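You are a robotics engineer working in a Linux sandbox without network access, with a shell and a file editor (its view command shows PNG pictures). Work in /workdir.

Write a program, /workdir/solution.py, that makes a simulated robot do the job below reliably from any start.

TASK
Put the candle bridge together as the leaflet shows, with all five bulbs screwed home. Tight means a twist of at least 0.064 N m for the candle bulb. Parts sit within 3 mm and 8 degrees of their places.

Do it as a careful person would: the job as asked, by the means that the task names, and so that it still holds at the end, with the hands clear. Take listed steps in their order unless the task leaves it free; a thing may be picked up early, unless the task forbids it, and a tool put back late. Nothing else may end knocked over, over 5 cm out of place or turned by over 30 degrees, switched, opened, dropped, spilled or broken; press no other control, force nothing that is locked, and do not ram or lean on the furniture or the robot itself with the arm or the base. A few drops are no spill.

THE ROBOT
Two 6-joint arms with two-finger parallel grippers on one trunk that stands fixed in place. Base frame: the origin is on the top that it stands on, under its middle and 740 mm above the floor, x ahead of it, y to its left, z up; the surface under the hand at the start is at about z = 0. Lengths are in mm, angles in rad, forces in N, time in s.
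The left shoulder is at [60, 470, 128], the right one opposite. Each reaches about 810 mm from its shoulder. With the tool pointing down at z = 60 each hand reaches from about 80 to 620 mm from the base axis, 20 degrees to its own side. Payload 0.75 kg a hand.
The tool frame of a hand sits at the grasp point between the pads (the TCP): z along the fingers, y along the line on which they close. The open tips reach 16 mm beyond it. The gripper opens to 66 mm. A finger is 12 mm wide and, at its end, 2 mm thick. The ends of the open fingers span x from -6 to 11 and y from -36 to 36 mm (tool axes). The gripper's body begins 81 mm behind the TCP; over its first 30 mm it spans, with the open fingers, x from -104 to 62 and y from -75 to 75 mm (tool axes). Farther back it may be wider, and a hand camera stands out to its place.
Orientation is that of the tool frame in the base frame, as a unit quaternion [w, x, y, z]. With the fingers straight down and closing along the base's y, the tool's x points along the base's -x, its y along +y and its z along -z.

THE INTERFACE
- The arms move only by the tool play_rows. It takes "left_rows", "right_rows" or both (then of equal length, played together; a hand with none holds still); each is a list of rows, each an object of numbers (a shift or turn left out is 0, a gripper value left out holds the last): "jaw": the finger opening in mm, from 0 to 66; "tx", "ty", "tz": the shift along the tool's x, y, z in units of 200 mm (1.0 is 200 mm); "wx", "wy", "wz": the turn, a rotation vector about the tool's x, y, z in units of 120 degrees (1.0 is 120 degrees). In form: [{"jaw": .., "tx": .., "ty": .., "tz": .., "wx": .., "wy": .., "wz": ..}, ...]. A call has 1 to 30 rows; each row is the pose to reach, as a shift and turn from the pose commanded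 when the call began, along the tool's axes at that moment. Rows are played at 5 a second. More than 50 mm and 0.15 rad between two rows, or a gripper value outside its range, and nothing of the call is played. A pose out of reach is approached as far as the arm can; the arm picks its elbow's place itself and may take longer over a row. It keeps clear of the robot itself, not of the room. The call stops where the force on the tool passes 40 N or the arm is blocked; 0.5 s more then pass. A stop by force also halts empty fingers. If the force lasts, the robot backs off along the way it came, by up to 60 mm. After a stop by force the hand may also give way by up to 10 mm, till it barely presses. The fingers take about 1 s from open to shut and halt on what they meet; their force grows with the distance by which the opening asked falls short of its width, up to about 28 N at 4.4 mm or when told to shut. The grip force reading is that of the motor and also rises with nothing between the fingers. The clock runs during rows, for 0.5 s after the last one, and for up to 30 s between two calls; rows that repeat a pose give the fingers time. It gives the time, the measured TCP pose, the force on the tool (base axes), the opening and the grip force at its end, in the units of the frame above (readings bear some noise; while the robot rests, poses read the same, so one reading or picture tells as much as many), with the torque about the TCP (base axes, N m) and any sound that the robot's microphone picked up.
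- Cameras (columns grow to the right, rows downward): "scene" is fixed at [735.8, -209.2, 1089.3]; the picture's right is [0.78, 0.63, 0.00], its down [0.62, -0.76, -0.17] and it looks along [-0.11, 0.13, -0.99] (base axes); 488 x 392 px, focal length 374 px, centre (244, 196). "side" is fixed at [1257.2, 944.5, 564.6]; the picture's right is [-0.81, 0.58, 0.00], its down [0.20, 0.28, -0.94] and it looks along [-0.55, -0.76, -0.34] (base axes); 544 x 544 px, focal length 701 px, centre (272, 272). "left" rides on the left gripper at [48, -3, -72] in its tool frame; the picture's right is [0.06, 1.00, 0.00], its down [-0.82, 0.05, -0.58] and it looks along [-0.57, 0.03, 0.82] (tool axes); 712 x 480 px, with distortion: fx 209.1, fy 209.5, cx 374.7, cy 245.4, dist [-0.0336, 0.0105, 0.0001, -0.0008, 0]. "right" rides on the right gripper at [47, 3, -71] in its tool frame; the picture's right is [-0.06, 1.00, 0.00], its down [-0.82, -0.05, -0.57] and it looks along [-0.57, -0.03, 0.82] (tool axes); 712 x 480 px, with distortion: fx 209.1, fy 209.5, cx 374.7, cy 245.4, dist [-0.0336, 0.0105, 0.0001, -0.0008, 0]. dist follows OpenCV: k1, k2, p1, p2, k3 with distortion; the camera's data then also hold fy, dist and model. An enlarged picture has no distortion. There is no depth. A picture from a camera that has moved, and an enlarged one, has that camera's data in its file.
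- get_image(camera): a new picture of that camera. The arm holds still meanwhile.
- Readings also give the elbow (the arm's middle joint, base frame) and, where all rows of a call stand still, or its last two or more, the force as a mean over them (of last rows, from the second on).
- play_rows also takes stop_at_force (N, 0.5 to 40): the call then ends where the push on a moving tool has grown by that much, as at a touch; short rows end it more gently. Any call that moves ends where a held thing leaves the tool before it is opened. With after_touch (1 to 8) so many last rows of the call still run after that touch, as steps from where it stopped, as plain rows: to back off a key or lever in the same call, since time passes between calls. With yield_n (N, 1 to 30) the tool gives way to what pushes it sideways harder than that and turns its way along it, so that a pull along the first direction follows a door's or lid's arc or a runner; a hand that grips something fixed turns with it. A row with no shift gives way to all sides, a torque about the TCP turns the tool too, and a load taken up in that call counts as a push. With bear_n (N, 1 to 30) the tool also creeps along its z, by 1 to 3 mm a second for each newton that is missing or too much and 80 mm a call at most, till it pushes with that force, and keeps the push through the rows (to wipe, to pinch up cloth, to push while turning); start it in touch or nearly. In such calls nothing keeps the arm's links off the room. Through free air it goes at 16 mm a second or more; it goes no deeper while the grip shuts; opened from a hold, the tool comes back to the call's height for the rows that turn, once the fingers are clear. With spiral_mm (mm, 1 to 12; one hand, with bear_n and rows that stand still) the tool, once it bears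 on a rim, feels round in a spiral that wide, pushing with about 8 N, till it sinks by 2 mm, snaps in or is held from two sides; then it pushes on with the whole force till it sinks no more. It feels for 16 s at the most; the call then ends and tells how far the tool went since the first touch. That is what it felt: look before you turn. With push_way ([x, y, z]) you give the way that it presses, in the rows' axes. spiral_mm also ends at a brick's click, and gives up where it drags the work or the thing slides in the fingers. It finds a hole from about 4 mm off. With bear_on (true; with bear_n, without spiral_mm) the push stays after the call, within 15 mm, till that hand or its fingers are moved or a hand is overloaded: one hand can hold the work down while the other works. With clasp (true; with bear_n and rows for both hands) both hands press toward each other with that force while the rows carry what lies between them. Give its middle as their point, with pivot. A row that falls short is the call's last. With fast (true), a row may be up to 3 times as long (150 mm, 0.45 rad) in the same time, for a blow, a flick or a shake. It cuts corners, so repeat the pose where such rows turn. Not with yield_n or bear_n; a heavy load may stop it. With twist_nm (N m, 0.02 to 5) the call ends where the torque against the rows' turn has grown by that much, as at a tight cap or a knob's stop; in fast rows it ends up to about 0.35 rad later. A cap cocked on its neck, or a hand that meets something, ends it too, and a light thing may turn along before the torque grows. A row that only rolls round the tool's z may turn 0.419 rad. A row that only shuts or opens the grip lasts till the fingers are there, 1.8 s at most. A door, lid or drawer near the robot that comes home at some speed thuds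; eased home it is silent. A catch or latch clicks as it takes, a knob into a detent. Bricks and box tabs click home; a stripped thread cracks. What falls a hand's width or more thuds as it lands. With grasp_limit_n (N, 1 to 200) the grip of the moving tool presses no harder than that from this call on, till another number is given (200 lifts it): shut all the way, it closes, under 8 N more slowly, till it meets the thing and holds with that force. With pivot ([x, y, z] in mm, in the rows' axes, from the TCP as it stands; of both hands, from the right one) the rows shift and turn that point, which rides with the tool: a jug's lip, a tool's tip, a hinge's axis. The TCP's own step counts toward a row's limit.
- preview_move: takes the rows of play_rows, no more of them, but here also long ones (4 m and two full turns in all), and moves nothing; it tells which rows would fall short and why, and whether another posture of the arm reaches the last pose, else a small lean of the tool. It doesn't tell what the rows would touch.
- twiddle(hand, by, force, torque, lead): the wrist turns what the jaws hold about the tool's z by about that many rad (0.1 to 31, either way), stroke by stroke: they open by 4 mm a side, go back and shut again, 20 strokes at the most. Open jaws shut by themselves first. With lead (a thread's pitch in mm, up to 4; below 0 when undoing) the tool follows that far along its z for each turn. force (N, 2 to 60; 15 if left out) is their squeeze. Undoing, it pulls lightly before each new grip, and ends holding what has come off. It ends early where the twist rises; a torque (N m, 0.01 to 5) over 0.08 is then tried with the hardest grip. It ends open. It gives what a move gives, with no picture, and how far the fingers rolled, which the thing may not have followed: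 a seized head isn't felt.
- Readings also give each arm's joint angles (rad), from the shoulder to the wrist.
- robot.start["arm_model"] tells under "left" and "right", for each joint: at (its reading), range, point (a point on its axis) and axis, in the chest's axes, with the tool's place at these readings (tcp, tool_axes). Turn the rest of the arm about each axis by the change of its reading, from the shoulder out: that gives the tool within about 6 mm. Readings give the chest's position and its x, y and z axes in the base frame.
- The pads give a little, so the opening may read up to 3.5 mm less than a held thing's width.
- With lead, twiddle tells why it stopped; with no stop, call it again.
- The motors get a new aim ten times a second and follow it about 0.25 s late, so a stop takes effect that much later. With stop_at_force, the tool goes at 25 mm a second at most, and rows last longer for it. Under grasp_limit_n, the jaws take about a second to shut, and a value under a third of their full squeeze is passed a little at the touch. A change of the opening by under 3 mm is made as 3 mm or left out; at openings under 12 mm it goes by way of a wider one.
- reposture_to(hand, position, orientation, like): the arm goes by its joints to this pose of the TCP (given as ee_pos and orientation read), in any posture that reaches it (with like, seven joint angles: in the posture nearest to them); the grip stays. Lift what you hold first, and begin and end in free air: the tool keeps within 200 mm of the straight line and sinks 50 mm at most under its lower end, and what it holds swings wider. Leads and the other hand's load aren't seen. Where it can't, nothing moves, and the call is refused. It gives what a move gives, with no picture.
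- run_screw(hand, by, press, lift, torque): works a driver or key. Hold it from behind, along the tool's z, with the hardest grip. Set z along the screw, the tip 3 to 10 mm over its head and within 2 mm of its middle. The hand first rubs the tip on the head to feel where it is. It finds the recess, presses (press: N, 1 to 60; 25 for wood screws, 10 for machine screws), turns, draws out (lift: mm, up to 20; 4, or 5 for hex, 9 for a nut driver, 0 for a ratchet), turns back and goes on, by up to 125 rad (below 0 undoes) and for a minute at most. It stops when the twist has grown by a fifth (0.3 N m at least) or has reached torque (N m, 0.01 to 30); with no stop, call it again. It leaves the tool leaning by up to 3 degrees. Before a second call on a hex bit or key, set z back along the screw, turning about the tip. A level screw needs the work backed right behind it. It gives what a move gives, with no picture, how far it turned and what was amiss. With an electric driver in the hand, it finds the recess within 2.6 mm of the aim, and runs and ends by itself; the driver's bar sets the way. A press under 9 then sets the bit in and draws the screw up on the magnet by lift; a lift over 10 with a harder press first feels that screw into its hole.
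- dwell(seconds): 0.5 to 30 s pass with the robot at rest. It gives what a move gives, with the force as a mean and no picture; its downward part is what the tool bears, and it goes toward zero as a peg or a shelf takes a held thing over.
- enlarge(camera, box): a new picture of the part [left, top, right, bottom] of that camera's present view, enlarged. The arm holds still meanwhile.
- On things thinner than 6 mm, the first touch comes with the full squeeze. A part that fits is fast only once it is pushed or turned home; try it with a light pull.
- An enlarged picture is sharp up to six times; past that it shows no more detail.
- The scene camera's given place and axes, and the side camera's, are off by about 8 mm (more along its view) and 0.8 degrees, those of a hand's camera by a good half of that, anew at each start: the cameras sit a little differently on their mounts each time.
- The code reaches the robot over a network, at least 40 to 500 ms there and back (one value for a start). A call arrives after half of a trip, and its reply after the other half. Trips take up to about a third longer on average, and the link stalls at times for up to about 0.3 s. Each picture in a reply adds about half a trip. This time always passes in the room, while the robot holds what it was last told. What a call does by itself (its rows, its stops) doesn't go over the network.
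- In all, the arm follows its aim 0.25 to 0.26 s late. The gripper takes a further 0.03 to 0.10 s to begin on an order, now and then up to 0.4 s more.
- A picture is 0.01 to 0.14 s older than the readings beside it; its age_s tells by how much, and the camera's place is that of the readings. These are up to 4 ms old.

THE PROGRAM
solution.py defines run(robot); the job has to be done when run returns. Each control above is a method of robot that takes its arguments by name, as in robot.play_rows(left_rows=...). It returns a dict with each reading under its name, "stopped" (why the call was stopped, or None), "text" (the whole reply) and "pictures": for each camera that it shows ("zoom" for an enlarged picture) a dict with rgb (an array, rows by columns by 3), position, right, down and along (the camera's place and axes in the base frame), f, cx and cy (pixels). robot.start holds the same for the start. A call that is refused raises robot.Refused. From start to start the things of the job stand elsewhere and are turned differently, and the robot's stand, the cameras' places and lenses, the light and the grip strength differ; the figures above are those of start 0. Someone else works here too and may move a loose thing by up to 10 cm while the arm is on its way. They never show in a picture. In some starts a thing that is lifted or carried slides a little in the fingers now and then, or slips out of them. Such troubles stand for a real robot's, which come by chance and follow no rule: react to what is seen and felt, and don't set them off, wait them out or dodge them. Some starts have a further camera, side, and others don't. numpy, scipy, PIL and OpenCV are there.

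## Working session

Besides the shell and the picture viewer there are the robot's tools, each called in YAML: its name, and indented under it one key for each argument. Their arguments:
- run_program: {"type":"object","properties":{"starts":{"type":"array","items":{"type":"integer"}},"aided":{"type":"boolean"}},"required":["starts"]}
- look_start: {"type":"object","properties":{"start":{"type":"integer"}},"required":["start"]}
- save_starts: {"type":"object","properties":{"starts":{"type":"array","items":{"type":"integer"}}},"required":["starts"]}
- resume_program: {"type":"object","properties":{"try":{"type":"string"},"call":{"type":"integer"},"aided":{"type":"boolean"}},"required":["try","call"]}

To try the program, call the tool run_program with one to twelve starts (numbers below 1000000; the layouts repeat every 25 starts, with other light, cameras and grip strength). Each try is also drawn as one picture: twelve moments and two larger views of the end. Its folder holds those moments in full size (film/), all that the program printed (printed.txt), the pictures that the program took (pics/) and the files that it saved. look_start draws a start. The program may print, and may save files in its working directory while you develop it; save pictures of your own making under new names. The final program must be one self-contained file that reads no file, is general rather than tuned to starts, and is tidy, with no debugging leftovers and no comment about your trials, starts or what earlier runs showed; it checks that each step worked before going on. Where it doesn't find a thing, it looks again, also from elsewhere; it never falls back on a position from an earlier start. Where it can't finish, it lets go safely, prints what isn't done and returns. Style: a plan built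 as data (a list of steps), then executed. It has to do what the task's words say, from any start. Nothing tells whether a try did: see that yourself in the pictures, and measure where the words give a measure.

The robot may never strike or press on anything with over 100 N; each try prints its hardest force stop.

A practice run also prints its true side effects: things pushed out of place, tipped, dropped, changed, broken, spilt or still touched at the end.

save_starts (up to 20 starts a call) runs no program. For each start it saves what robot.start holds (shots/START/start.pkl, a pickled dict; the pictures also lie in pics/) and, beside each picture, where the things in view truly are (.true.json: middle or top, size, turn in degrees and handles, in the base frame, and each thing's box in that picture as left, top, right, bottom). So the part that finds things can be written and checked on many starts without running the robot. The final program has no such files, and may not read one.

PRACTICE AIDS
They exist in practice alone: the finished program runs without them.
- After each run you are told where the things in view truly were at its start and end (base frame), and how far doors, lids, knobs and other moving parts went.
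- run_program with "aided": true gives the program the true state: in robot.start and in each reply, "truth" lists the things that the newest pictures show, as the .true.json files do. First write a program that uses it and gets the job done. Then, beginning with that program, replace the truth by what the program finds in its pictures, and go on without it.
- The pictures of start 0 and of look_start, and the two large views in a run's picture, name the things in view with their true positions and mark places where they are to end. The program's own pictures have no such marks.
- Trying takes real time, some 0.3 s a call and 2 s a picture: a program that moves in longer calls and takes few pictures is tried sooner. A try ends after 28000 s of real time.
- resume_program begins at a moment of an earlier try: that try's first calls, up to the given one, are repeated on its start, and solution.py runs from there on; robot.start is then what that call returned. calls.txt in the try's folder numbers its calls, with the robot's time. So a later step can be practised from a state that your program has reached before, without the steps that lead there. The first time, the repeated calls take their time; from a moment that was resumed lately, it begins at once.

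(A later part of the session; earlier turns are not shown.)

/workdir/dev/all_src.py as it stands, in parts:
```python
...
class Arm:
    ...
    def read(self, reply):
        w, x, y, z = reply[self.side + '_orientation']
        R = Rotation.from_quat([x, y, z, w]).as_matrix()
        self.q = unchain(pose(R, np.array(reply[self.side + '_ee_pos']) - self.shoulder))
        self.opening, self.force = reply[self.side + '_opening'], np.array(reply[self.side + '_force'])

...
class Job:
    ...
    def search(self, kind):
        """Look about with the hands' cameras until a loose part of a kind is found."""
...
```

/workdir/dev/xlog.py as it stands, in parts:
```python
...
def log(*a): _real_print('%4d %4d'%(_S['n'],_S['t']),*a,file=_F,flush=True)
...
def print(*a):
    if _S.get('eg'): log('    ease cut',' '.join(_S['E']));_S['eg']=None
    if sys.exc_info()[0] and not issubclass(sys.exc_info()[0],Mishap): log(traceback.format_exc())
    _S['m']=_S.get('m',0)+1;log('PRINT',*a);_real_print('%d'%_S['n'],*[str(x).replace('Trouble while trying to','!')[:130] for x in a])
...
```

View /workdir/m.png

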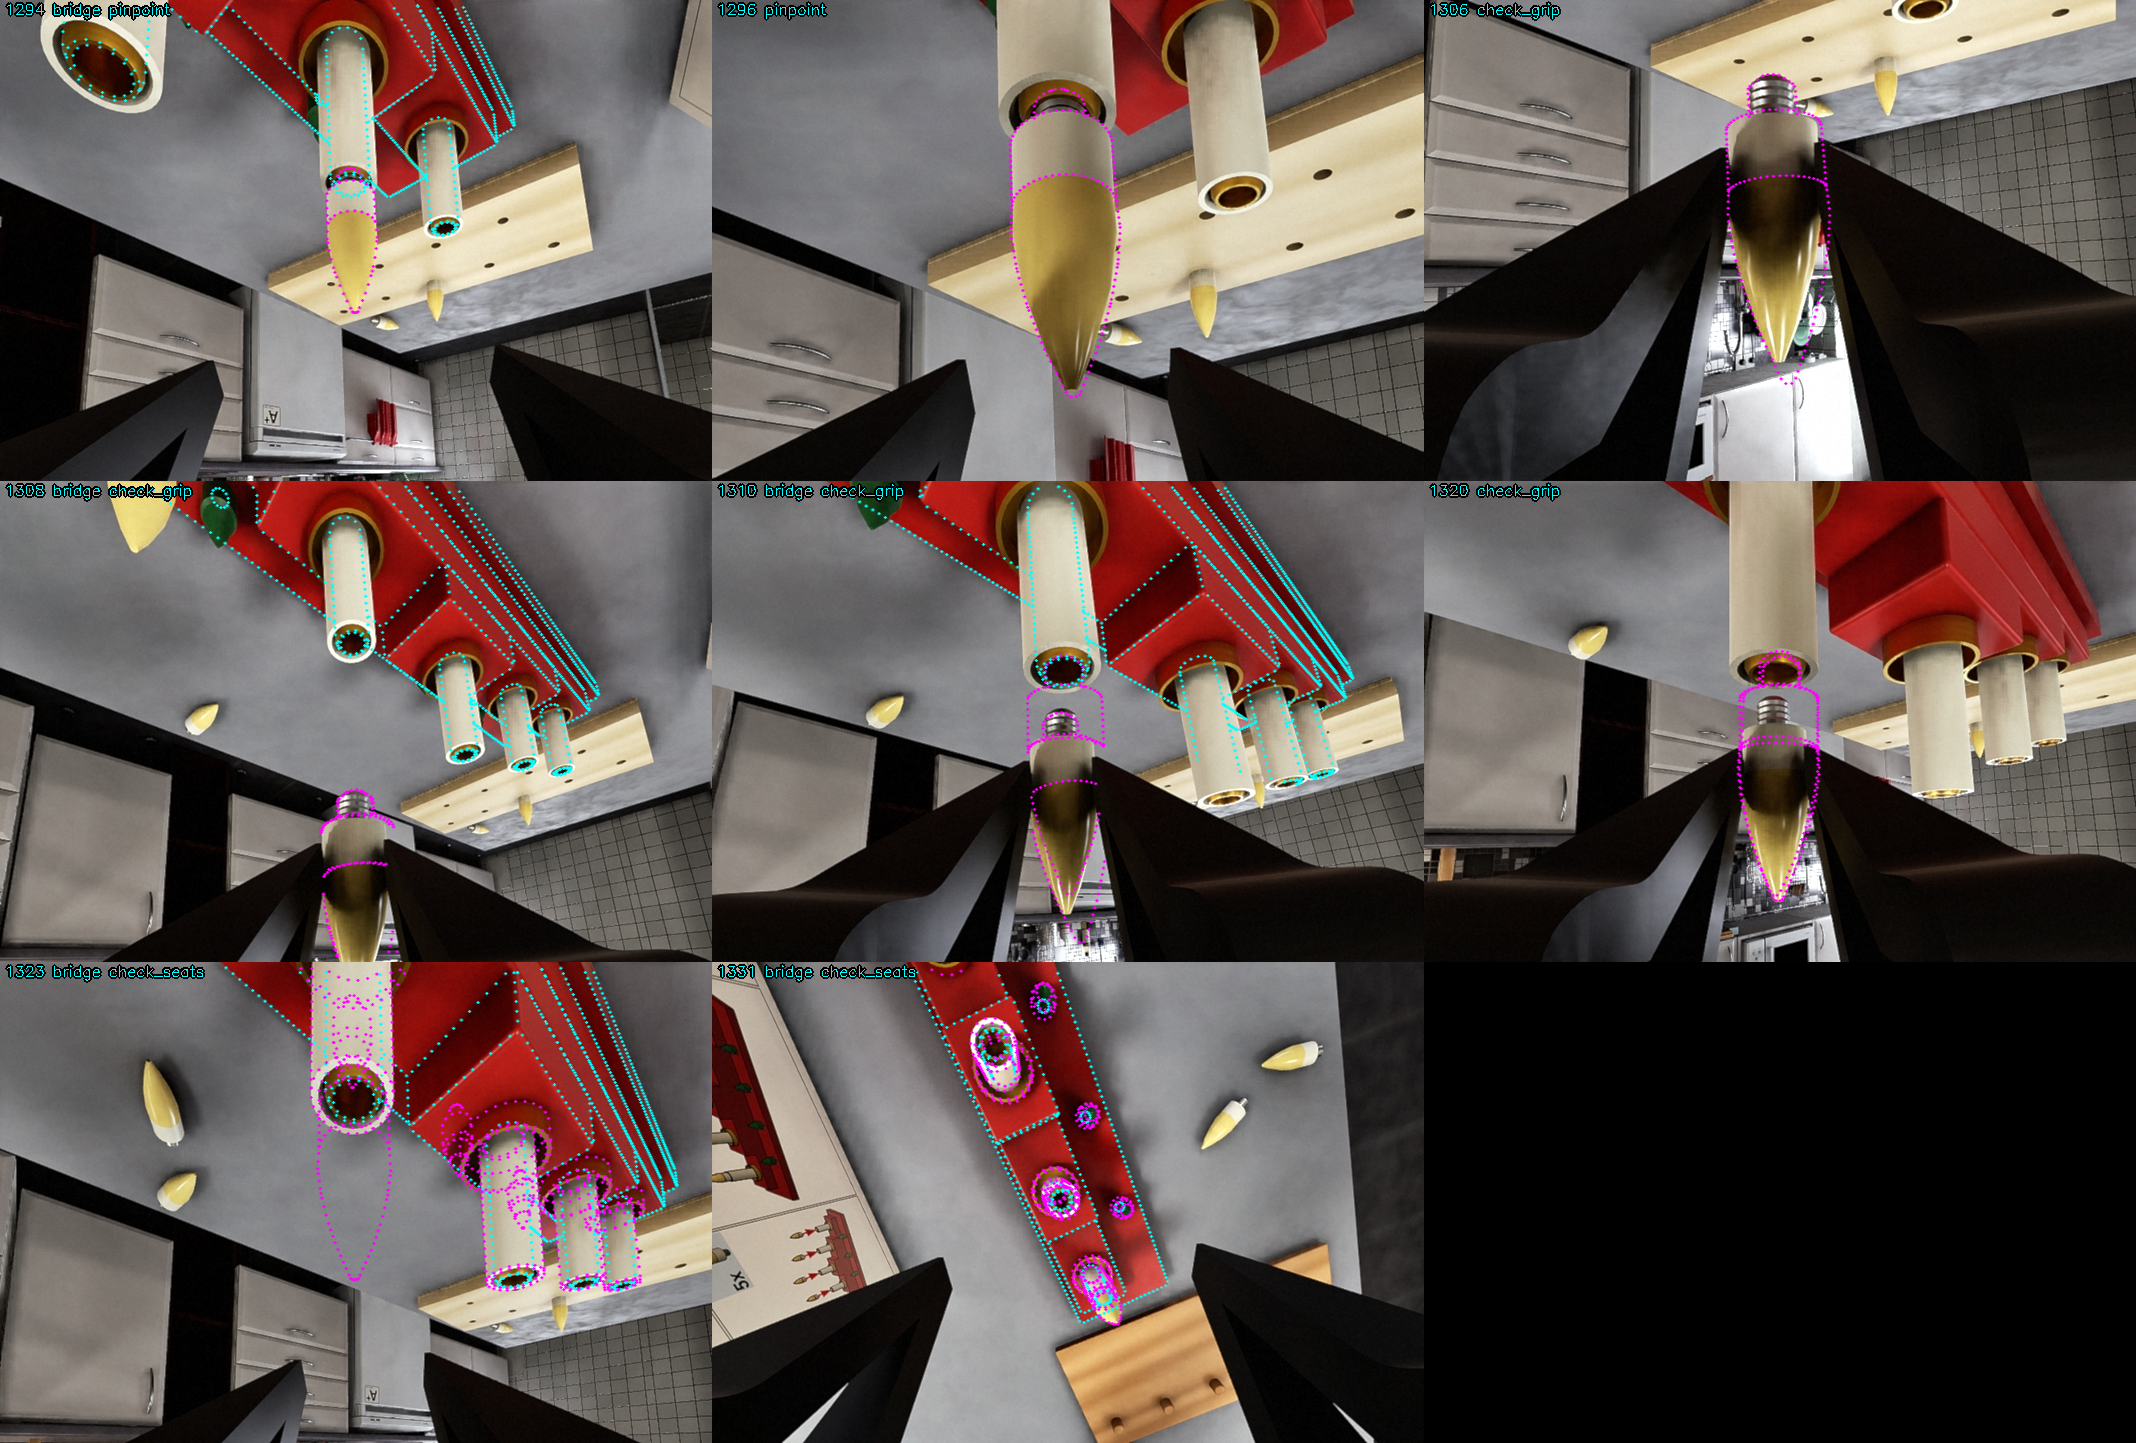

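```bash
cd /workdir; cat > dev/s1.py <<'E'
import re,glob,sys,numpy as np
rows=[]
for f in sorted(glob.glob('/workdir/runs/03[012]_*/log.txt')):
    L=open(f).read().split('\n');k=-1
    for i,l in enumerate(L):
        if ' stroke ' in l: k=0;g=l.split('stroke')[1].strip();d=None
        m=re.search(r'  depth (-?[\d.]+)',l)
        if m:
            d=float(m[1])
            if rows and rows[-1][-1] is None and rows[-1][0]==f and k>0: rows[-1][-1]=d
        m=re.search(r'turned ([\d.]+) of ([\d.]+) (\w+) off \[(.*)\]',l)
        if m:
            F=re.search(r'F \[(.*)\]',L[i-2] if 'before' in L[i-2] else L[i-3])
            rows.append([f,int(l.split()[0]),g,k,float(m[1]),m[3],np.array(m[4].split(),float),F and F[1],d,None]);k+=1
for r in rows:
    if r[3]==0: print(r[0].split('/')[3],r[1],r[2],'t%.1f'%r[4],r[5][0],r[6],r[7],r[8],r[9],'gain %.2f of %.2f'%((r[9] or 0)-r[8],r[4]*.286))
for k in range(6):
    z=np.array([r[6][2] for r in rows if r[3]==k]);print(k,len(z),z.mean().round(2),z.std().round(2),z.max())
E
python3 dev/s1.py | sort -k4,4 | cut -c1-150 | awk '{print}' | tail -130
```

```text
1 124 0.69 1.42 3.6
4 122 0.61 1.6 5.4
5 60 0.29 1.64 4.8
3 123 0.67 1.67 6.4
0 125 0.47 1.74 4.3
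030_start1 101 right h18/0 from -152 arc 328 t5.7 F [-1.1 -0.   1.4] 8.5, 6.0, 0.2 4.86 6.4 gain 1.54 of 1.64
030_start1 215 right h18/0 from -144 arc 328 t5.7 F [-0.  -0.7 -0.5] 8.9, 8.3, 2.8 4.93 6.54 gain 1.61 of 1.64
030_start1 550 left h18/0 from -228 arc 328 t5.7 F [1.1 0.5 1.2] 4.3, -5.3, 2.6 4.1 6.04 gain 1.94 of 1.64
030_start2 133 right h18/0 from -164 arc 328 t5.7 F [0.2 0.3 1.4] 6.4, 1.9, -0.5 4.76 6.27 gain 1.51 of 1.64
030_start2 240 right h18/0 from -156 arc 328 t5.7 F [0.4 0.  0.6] 5.8, 4.8, 0.9 4.94 6.31 gain 1.37 of 1.64
030_start2 349 right h18/0 from -148 arc 328 t5.7 F [-0.7 -0.1  2.1] 6.5, 3.6, 5.2 4.96 6.09 gain 1.13 of 1.64
030_start2 584 left h18/0 from -243 arc 328 t5.7 F [1.2 1.  1.5] -1.5, 0.0, -4.8 3.9 5.12 gain 1.22 of 1.64
030_start4 121 right h18/0 from -164 arc 328 t5.7 F [ 0.2 -0.5  1. ] 4.1, 1.0, -0.4 4.58 6.23 gain 1.65 of 1.64
030_start4 200 right h18/0 from -156 arc 328 t5.7 F [ 0.1 -0.  -1.6] 5.0, 2.9, -0.5 4.73 6.38 gain 1.65 of 1.64
030_start4 291 right h18/0 from -148 arc 328 t5.7 F [ 1.2 -0.8 -0.2] 9.4, 8.0, 2.3 4.72 6.29 gain 1.57 of 1.64
030_start4 551 left h18/0 from -243 arc 328 t5.7 F [ 0.3 -0.1  4.3] 2.4, -2.5, 0.6 4.11 6.25 gain 2.14 of 1.64
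030_start5 127 right h18/0 from -152 arc 328 t5.7 F [1.4 0.5 0.5] 4.3, 3.4, -0.8 4.68 6.53 gain 1.85 of 1.64
030_start6 193 right h18/0 from -152 arc 328 t5.7 F [-0.4 -0.4 -0.8] 8.3, 8.0, 2.2 4.59 6.36 gain 1.77 of 1.64
030_start6 421 left h18/0 from -239 arc 328 t5.7 F [-0.2 -1.2 -0.4] 3.1, -4.3, 0.0 4.87 5.89 gain 1.02 of 1.64
030_start6 521 left h18/0 from -232 arc 328 t5.7 F [-0.3 -1.1 -1.4] 6.3, -6.6, 0.2 3.07 4.5 gain 1.43 of 1.64
030_start6 94 right h18/0 from -156 arc 328 t5.7 F [0.3 0.6 1.1] 4.7, 3.6, 5.0 4.49 6.48 gain 1.99 of 1.64
030_start7 124 right h18/0 from -172 arc 328 t5.7 F [-0.   0.4  1. ] 7.0, 3.2, 0.5 4.28 6.04 gain 1.76 of 1.64
030_start7 220 right h18/0 from -160 arc 332 t5.8 F [0.  0.3 1.8] 3.3, 2.4, -0.2 4.67 6.25 gain 1.58 of 1.66
030_start7 320 right h18/0 from -156 arc 328 t5.7 F [-0.7 -1.1  0.5] 8.7, 8.1, 3.5 4.72 6.37 gain 1.65 of 1.64
030_start7 626 left h18/0 from -243 arc 328 t5.7 F [ 0.5  0.4 -2.1] 8.2, -10.5, 1.9 4.23 4.6 gain 0.37 of 1.64
031_start0 1140 left h18/0 from -239 arc 328 t5.7 F [-1.3 -0.1 -1.9] 4.6, -8.4, 2.2 3.09 4.6 gain 1.51 of 1.64
031_start0 1247 left h18/0 from -232 arc 328 t5.7 F [-0.2  2.2  0.3] 0.5, -2.2, 0.7 3.64 5.01 gain 1.37 of 1.64
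031_start0 800 right h18/0 from -156 arc 328 t5.7 F [-1.4  0.5 -0.9] 5.5, 3.5, 0.8 4.56 5.71 gain 1.15 of 1.64
031_start0 898 right h18/0 from -148 arc 328 t5.7 F [ 0.1 -0.2  0.4] -4.3, -5.6, -8.9 4.26 4.84 gain 0.58 of 1.64
031_start10 1135 left h18/0 from -243 arc 328 t5.7 F [ 0.8 -0.3  0.6] 0.9, -1.8, -2.1 3.56 5.63 gain 2.07 of 1.64
031_start10 777 right h18/0 from -160 arc 328 t5.7 F [-0.2  0.5 -0.1] 6.1, 3.3, -1.5 4.53 6.24 gain 1.71 of 1.64
031_start10 857 right h18/0 from -152 arc 328 t5.7 F [ 0.9 -0.9  0.2] 5.5, 3.8, 0.0 4.71 6.55 gain 1.84 of 1.64
031_start10 952 right h18/0 from -144 arc 328 t5.7 F [ 0.7 -0.7 -0. ] 2.3, 0.3, -0.7 5.01 5.92 gain 0.91 of 1.64
031_start11 1050 right h18/0 from -140 arc 328 t5.7 F [-0.1 -0.2  1.4] 6.7, 7.2, 3.4 4.88 2.4 gain -2.48 of 1.64
031_start11 1348 left h18/0 from -243 arc 328 t5.7 F [-0.9 -0.9 -0.5] 2.6, -2.6, -2.1 4.41 5.95 gain 1.54 of 1.64
031_start11 822 right h18/0 from -156 arc 328 t5.7 F [ 0.9 -0.3  1.6] 3.7, 2.5, 3.0 4.29 6.26 gain 1.97 of 1.64
031_start11 964 right h18/0 from -148 arc 328 t5.7 F [-1.2 -0.3  0.4] 1.6, 0.6, -0.2 4.43 5.53 gain 1.10 of 1.64
031_start2 1075 right h18/0 from -156 arc 328 t5.7 F [-0.7 -0.6  1.1] 5.4, 3.5, 0.2 5.17 6.56 gain 1.39 of 1.64
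031_start2 1165 right h18/0 from -148 arc 328 t5.7 F [-1.  -0.3 -2.1] 7.2, 7.5, 3.4 4.85 6.35 gain 1.50 of 1.64
031_start2 1378 left h18/0 from -243 arc 328 t5.7 F [-0.2  0.7  0.3] 6.0, -8.6, 2.8 3.86 5.54 gain 1.68 of 1.64
031_start2 946 right h18/0 from -164 arc 328 t5.7 F [ 0.1 -0.6  0. ] 6.0, 2.2, 0.5 4.83 6.04 gain 1.21 of 1.64
031_start4 1220 left h18/0 from -243 arc 332 t5.8 F [-0.4  0.4  0.6] 2.0, -4.8, 1.5 3.95 4.81 gain 0.86 of 1.66
031_start4 796 right h18/0 from -164 arc 328 t5.7 F [ 0.9 -0.8  3.5] 8.4, 3.5, 0.9 4.23 6.1 gain 1.87 of 1.64
031_start4 892 right h18/0 from -156 arc 328 t5.7 F [-0.7 -0.1 -0.2] 5.2, 3.5, -0.2 3.89 5.88 gain 1.99 of 1.64
031_start4 994 right h18/0 from -148 arc 328 t5.7 F [ 0.9 -0.8  0. ] 0.5, -0.8, -6.8 4.57 5.32 gain 0.75 of 1.64
031_start5 1000 right h18/0 from -144 arc 332 t5.8 F [1.  1.5 3. ] 8.2, 9.9, 4.4 4.37 6.11 gain 1.74 of 1.66
031_start5 1253 left h18/0 from -239 arc 328 t5.7 F [-0.8  1.1  2.6] -2.4, 0.4, -3.3 3.26 5.08 gain 1.82 of 1.64
031_start5 1370 left h18/0 from -232 arc 328 t5.7 F [-0.3  0.7  0.5] 2.6, -3.2, -0.2 3.38 4.57 gain 1.19 of 1.64
031_start5 911 right h18/0 from -152 arc 328 t5.7 F [1.1 1.1 2. ] 7.8, 6.5, 1.7 4.06 5.86 gain 1.80 of 1.64
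031_start6 1121 left h18/0 from -239 arc 328 t5.7 F [-1.5 -0.7  0.9] -1.3, -0.1, -4.9 3.88 6.24 gain 2.36 of 1.64
031_start6 1203 left h18/0 from -232 arc 328 t5.7 F [-1.4 -0.  -0.6] 2.4, -2.8, 0.2 3.13 4.71 gain 1.58 of 1.64
031_start6 812 right h18/0 from -156 arc 328 t5.7 F [-0.1  0.   0.2] 5.0, 3.9, -0.2 4.45 6.35 gain 1.90 of 1.64
031_start6 904 right h18/0 from -148 arc 332 t5.8 F [-0.5  0.3 -2.6] 3.5, 3.3, 0.3 4.67 6.67 gain 2.00 of 1.66
031_start7 1015 right h18/0 from -160 arc 328 t5.7 F [-0.5  0.1 -1.2] 7.1, 3.5, 1.0 4.3 6.07 gain 1.77 of 1.64
031_start7 1127 right h18/0 from -156 arc 328 t5.7 F [-0.7  0.3  1.6] 0.7, 0.4, -0.5 4.68 6.23 gain 1.55 of 1.64
031_start7 925 right h18/0 from -168 arc 332 t5.8 F [-1.3  0.3  0.8] 7.1, 2.9, -1.9 4.06 5.85 gain 1.79 of 1.66
031_start8 1030 right h18/0 from -156 arc 328 t5.7 F [-0.1  0.2  0.2] 5.5, 3.6, 1.4 4.22 5.65 gain 1.43 of 1.64
031_start8 1390 left h18/0 from -239 arc 332 t5.8 F [-0.4 -1.   1. ] 9.6, -9.9, 3.3 3.86 6.19 gain 2.33 of 1.66
031_start8 1484 left h18/0 from -236 arc 328 t5.7 F [-2.3 -1.  -0.9] 5.3, -5.3, -0.5 4.45 3.87 gain -0.58 of 1.64
031_start9 1034 right h18/0 from -148 arc 328 t5.7 F [-0.   0.5  1.9] 6.8, 7.3, 1.0 4.46 6.2 gain 1.74 of 1.64
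031_start9 1343 left h18/0 from -239 arc 328 t5.7 F [0.4 0.9 0.8] 3.3, -4.1, 0.0 3.55 5.56 gain 2.01 of 1.64
031_start9 926 right h18/0 from -156 arc 328 t5.7 F [-0.8  0.   1.3] 5.8, 3.6, 0.1 4.55 6.16 gain 1.61 of 1.64
032_start103 1054 right h18/0 from -148 arc 332 t5.8 F [-0.2  0.1  0.5] 4.7, 4.4, 0.1 5.43 6.69 gain 1.26 of 1.66
032_start103 1266 left h18/0 from -248 arc 328 t5.7 F [-1.7  0.5  2.7] 4.7, -6.3, 2.0 4.22 5.67 gain 1.45 of 1.64
032_start103 1365 left h18/0 from -243 arc 328 t5.7 F [0.3 0.6 0.7] 2.1, -3.1, -1.6 3.89 5.27 gain 1.38 of 1.64
032_start103 965 right h18/0 from -156 arc 328 t5.7 F [ 0.5 -1.  -0.2] 6.1, 3.1, 2.0 4.54 6.23 gain 1.69 of 1.64
032_start112 1032 right h18/0 from -152 arc 328 t5.7 F [0.1 0.4 0. ] -1.4, -3.8, -7.1 4.65 6.38 gain 1.73 of 1.64
032_start112 1273 left h18/0 from -239 arc 328 t5.7 F [0.4 0.4 1.7] -0.4, -1.5, -3.3 4.54 5.15 gain 0.61 of 1.64
032_start112 1393 left h18/0 from -232 arc 328 t5.7 F [ 0.3 -0.   0.6] 4.0, -4.6, -1.2 3.99 4.73 gain 0.74 of 1.64
032_start112 938 right h18/0 from -160 arc 328 t3.1 T [-1.1  0.7 -2.3] 1.9, 1.4, 2.0 4.59 5.22 gain 0.63 of 0.89
032_start113 1019 right h18/0 from -148 arc 328 t5.7 F [-1.  -0.4 -2.7] 2.7, 0.6, -5.8 4.69 6.35 gain 1.66 of 1.64
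032_start113 1292 left h18/0 from -239 arc 328 t5.7 F [-1.3 -0.7 -3. ] -3.8, 1.6, -8.3 3.85 4.26 gain 0.41 of 1.64
032_start113 1407 left h18/0 from -236 arc 328 t5.7 F [-1.6 -1.   1.2] 5.4, -5.0, 1.5 3.35 4.22 gain 0.87 of 1.64
032_start113 924 right h18/0 from -156 arc 328 t5.7 F [0.3 1.  1.4] 5.9, 4.2, 1.3 4.72 6.27 gain 1.55 of 1.64
032_start114 1027 right h18/0 from -152 arc 328 t5.7 F [-0.7 -0.5  1.6] 5.5, 4.7, 2.3 4.01 6.44 gain 2.43 of 1.64
032_start114 1129 right h18/0 from -144 arc 328 t5.7 F [ 0.  -0.2  1.4] 5.4, 4.5, 1.3 4.21 5.11 gain 0.90 of 1.64
032_start114 1346 left h18/0 from -239 arc 328 t5.7 F [-1.8  1.8  2.6] 8.3, -9.8, 5.3 4.51 4.98 gain 0.47 of 1.64
032_start114 1445 left h18/0 from -232 arc 328 t5.7 F [-0.3 -0.8 -0.7] 5.6, -6.3, 0.6 3.0 6.31 gain 3.31 of 1.64
032_start115 1296 left h18/0 from -232 arc 328 t5.7 F [ 0.2  1.3 -0.1] 2.4, -3.8, -1.7 3.1 4.13 gain 1.03 of 1.64
032_start115 864 right h18/0 from -156 arc 328 t5.7 F [-1.3 -1.2  0.8] 5.4, 2.9, -0.8 5.02 6.43 gain 1.41 of 1.64
032_start115 954 right h18/0 from -152 arc 328 t5.7 F [0.7 0.6 2.2] 8.1, 7.2, 2.8 5.58 6.35 gain 0.77 of 1.64
032_start116 886 right h18/0 from -164 arc 328 t5.7 F [-1.  -0.9 -0.2] 4.9, 2.6, -2.0 4.33 6.16 gain 1.83 of 1.64
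032_start117 1212 left h18/0 from -248 arc 328 t5.7 F [0.4 1.2 2. ] -0.4, -0.1, -5.8 3.53 3.89 gain 0.36 of 1.64
032_start117 1336 left h18/0 from -239 arc 328 t5.7 F [-0.5 -1.   2.3] 4.7, -4.2, 1.3 3.37 4.39 gain 1.02 of 1.64
032_start117 848 right h18/0 from -160 arc 328 t5.7 F [-1.   0.1 -0.4] 4.5, 2.8, -0.1 4.11 5.97 gain 1.86 of 1.64
032_start118 1228 left h18/0 from -243 arc 136 t2.4 F [-0.6 -0.1  2.1] -8.9, 10.3, 0.1 4.1 4.49 gain 0.39 of 0.68
032_start118 1361 left h18/0 from -239 arc 328 t5.7 F [-0.4  0.7  1.3] 2.4, -3.8, 0.7 3.88 4.82 gain 0.94 of 1.64
032_start118 904 right h18/0 from -164 arc 328 t5.7 F [-1.  -0.5 -1.6] 4.4, 2.3, -1.7 4.69 6.37 gain 1.68 of 1.64
032_start118 997 right h18/0 from -156 arc 328 t5.7 F [-0.6  1.1 -3.1] 7.7, 5.9, -0.3 4.9 6.28 gain 1.38 of 1.64
032_start119 1027 right h18/0 from -148 arc 328 t5.7 F [-2.  -2.2 -1.1] 6.6, 5.3, 2.1 4.68 5.79 gain 1.11 of 1.64
032_start119 1245 left h18/0 from -243 arc 328 t5.7 F [-0.9  0.   0.2] -1.7, 0.1, -1.0 3.05 4.64 gain 1.59 of 1.64
032_start119 1345 left h18/0 from -236 arc 328 t5.7 F [-1.5  0.7 -0.1] 0.8, -2.3, -5.5 3.55 4.78 gain 1.23 of 1.64
032_start119 938 right h18/0 from -156 arc 328 t5.7 F [ 0.5 -0.1 -0.1] 5.3, 3.5, 0.2 4.18 6.08 gain 1.90 of 1.64
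032_start121 1210 right h18/0 from -156 arc 328 t5.7 F [-0.4 -3.3 -3.8] 4.5, 2.6, -2.1 4.35 5.59 gain 1.24 of 1.64
032_start123 1020 right h18/0 from -156 arc 328 t5.7 F [ 0.8  0.7 -0.1] 4.5, 2.6, 2.3 4.39 5.9 gain 1.51 of 1.64
032_start123 1109 right h18/0 from -148 arc 332 t5.8 F [-0.2 -0.4  1.7] 3.4, 2.5, -0.4 4.89 6.29 gain 1.40 of 1.66
032_start123 1354 left h18/0 from -239 arc 328 t5.7 F [0.3 1.  0.2] 5.6, -8.1, 1.8 3.58 4.07 gain 0.49 of 1.64
032_start123 899 right h18/0 from -168 arc 328 t5.7 F [-0.7 -0.4  0.7] 4.6, 2.4, 0.2 4.34 5.81 gain 1.47 of 1.64
030_start1 420 left h19/15 from -316 arc 180 t3.1 F [1.8 1.2 2.8] -6.7, 4.8, -0.5 4.23 4.85 gain 0.62 of 0.90
031_start10 1036 left h19/15 from -336 arc 164 t2.9 F [0.5 0.7 1.7] -7.3, 5.4, -1.6 4.18 4.2 gain 0.02 of 0.82
031_start11 1153 left h19/15 from -344 arc 164 t2.9 F [-0.2 -2.4 -3.2] -9.1, 10.9, 0.1 4.3 4.99 gain 0.69 of 0.82
031_start7 1349 left h19/15 from -320 arc 180 t3.1 F [ 1.   0.9 -2.1] -8.4, 5.3, -0.2 3.87 4.49 gain 0.62 of 0.90
032_start116 1022 right h19/15 from -236 arc 176 t3.1 F [-0.5  1.4  3.4] -5.0, -7.0, -2.1 3.96 None gain -3.96 of 0.88
030_start4 388 left h19/25 from -348 arc 132 t2.3 F [ 1.7 -0.7 -0.3] -6.0, 3.9, 0.1 4.38 5.02 gain 0.64 of 0.66
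031_start8 1129 right h19/25 from -220 arc 152 t2.6 F [0.1 0.2 1. ] -6.1, -8.6, 0.6 4.82 5.63 gain 0.81 of 0.76
031_start9 1238 left h19/25 from -356 arc 144 t2.5 F [-0.3 -0.6  0.2] -11.6, 8.5, 0.2 4.49 5.15 gain 0.66 of 0.72
032_start117 954 right h19/25 from -228 arc 164 t2.9 F [-1.   1.1  2.6] -3.6, -5.0, 2.0 4.96 5.85 gain 0.89 of 0.82
031_start2 1259 left h19/35 from -4 arc 116 t2.0 F [2.  0.9 2.9] -11.0, 8.7, -4.3 4.54 5.36 gain 0.82 of 0.58
031_start4 1081 left h19/35 from -348 arc 140 t2.4 F [1.4 1.5 2.2] -6.8, 4.1, 0.3 4.67 5.69 gain 1.02 of 0.70
032_start103 1145 left h19/35 from -348 arc 144 t2.5 F [0.6 0.6 1.3] -8.8, 6.4, 0.7 4.64 5.73 gain 1.09 of 0.72
032_start115 1187 left h19/35 from -348 arc 160 t2.8 F [-1.6 -2.1 -0.5] -11.2, 7.8, -0.1 4.64 5.31 gain 0.67 of 0.80
032_start118 1091 right h19/35 from -248 arc 128 t2.2 F [0.4 1.4 2.3] -3.5, -7.3, -0.2 5.2 6.1 gain 0.90 of 0.64
030_start1 322 right h19/45 from -232 arc 136 t2.4 F [-2.   0.8  3. ] -1.2, -7.0, 0.1 4.81 5.38 gain 0.57 of 0.68
030_start2 443 left h19/45 from -8 arc 112 t1.9 F [-0.8 -1.4  1. ] -9.9, 5.9, -0.9 4.88 5.3 gain 0.42 of 0.56
030_start6 300 right h19/45 from -239 arc 124 t2.2 F [-1.4  1.1  1.6] -3.2, -11.7, -0.7 4.57 5.18 gain 0.61 of 0.62
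030_start7 499 left h19/45 from -356 arc 119 t2.1 F [2.7 1.9 1. ] -10.7, 9.0, -0.4 4.83 5.38 gain 0.55 of 0.60
031_start0 1004 right h19/45 from -239 arc 136 t2.4 F [-1.5  1.  -3.2] -5.0, -13.7, -0.1 4.7 5.35 gain 0.65 of 0.68
031_start5 1111 right h19/45 from -239 arc 132 t2.3 F [0.5 0.2 3. ] -3.1, -8.3, 0.2 4.59 5.29 gain 0.70 of 0.66
031_start6 993 left h19/45 from -352 arc 124 t2.2 F [-1.1 -1.4 -2.6] -10.5, 7.1, -4.7 4.78 5.57 gain 0.79 of 0.62
031_start7 1224 left h19/45 from -356 arc 119 t2.1 F [1.  1.5 1.6] -9.4, 6.1, 0.0 4.59 5.29 gain 0.70 of 0.60
031_start8 1253 left h19/45 from -348 arc 128 t2.2 F [ 0.2 -0.5  0.4] -7.8, 5.3, -0.6 5.05 5.52 gain 0.47 of 0.64
031_start9 1129 right h19/45 from -236 arc 144 t2.5 F [-1.5  0.4  1.9] -2.1, -10.1, -0.6 4.8 5.65 gain 0.85 of 0.72
032_start112 1120 right h19/45 from -243 arc 132 t2.3 F [-0.7  1.1  1.8] 0.3, -0.8, 0.4 4.94 5.51 gain 0.57 of 0.66
032_start113 1116 right h19/45 from -243 arc 132 t2.3 F [-0.8  2.  -4.9] -3.0, -9.2, 0.6 4.75 5.29 gain 0.54 of 0.66
032_start113 1197 right h19/45 from -243 arc 132 t2.3 F [-1.9  1.1  3.6] -3.6, -10.0, -3.9 9.33 8.78 gain -0.55 of 0.66
032_start114 1225 left h19/45 from -348 arc 128 t2.2 F [1.1 1.7 2.6] -10.1, 5.5, 0.6 4.52 5.43 gain 0.91 of 0.64
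032_start115 1057 right h19/45 from -236 arc 144 t2.5 F [-0.4  1.2  2.9] -1.9, -8.5, -0.3 5.01 5.73 gain 0.72 of 0.72
032_start117 1078 left h19/45 from -356 arc 128 t2.2 F [1.9 0.7 0.1] -9.7, 4.3, -2.0 4.85 5.41 gain 0.56 of 0.64
032_start119 1115 left h19/45 from -344 arc 136 t2.0 T [ 4.1  1.6 -4.6] 5.2, -3.2, 4.8 5.0 5.56 gain 0.56 of 0.59
032_start123 1195 left h19/45 from -8 arc 108 t1.9 F [ 1.1  1.  -0.8] -9.8, 4.8, -4.7 4.73 5.17 gain 0.44 of 0.54
```

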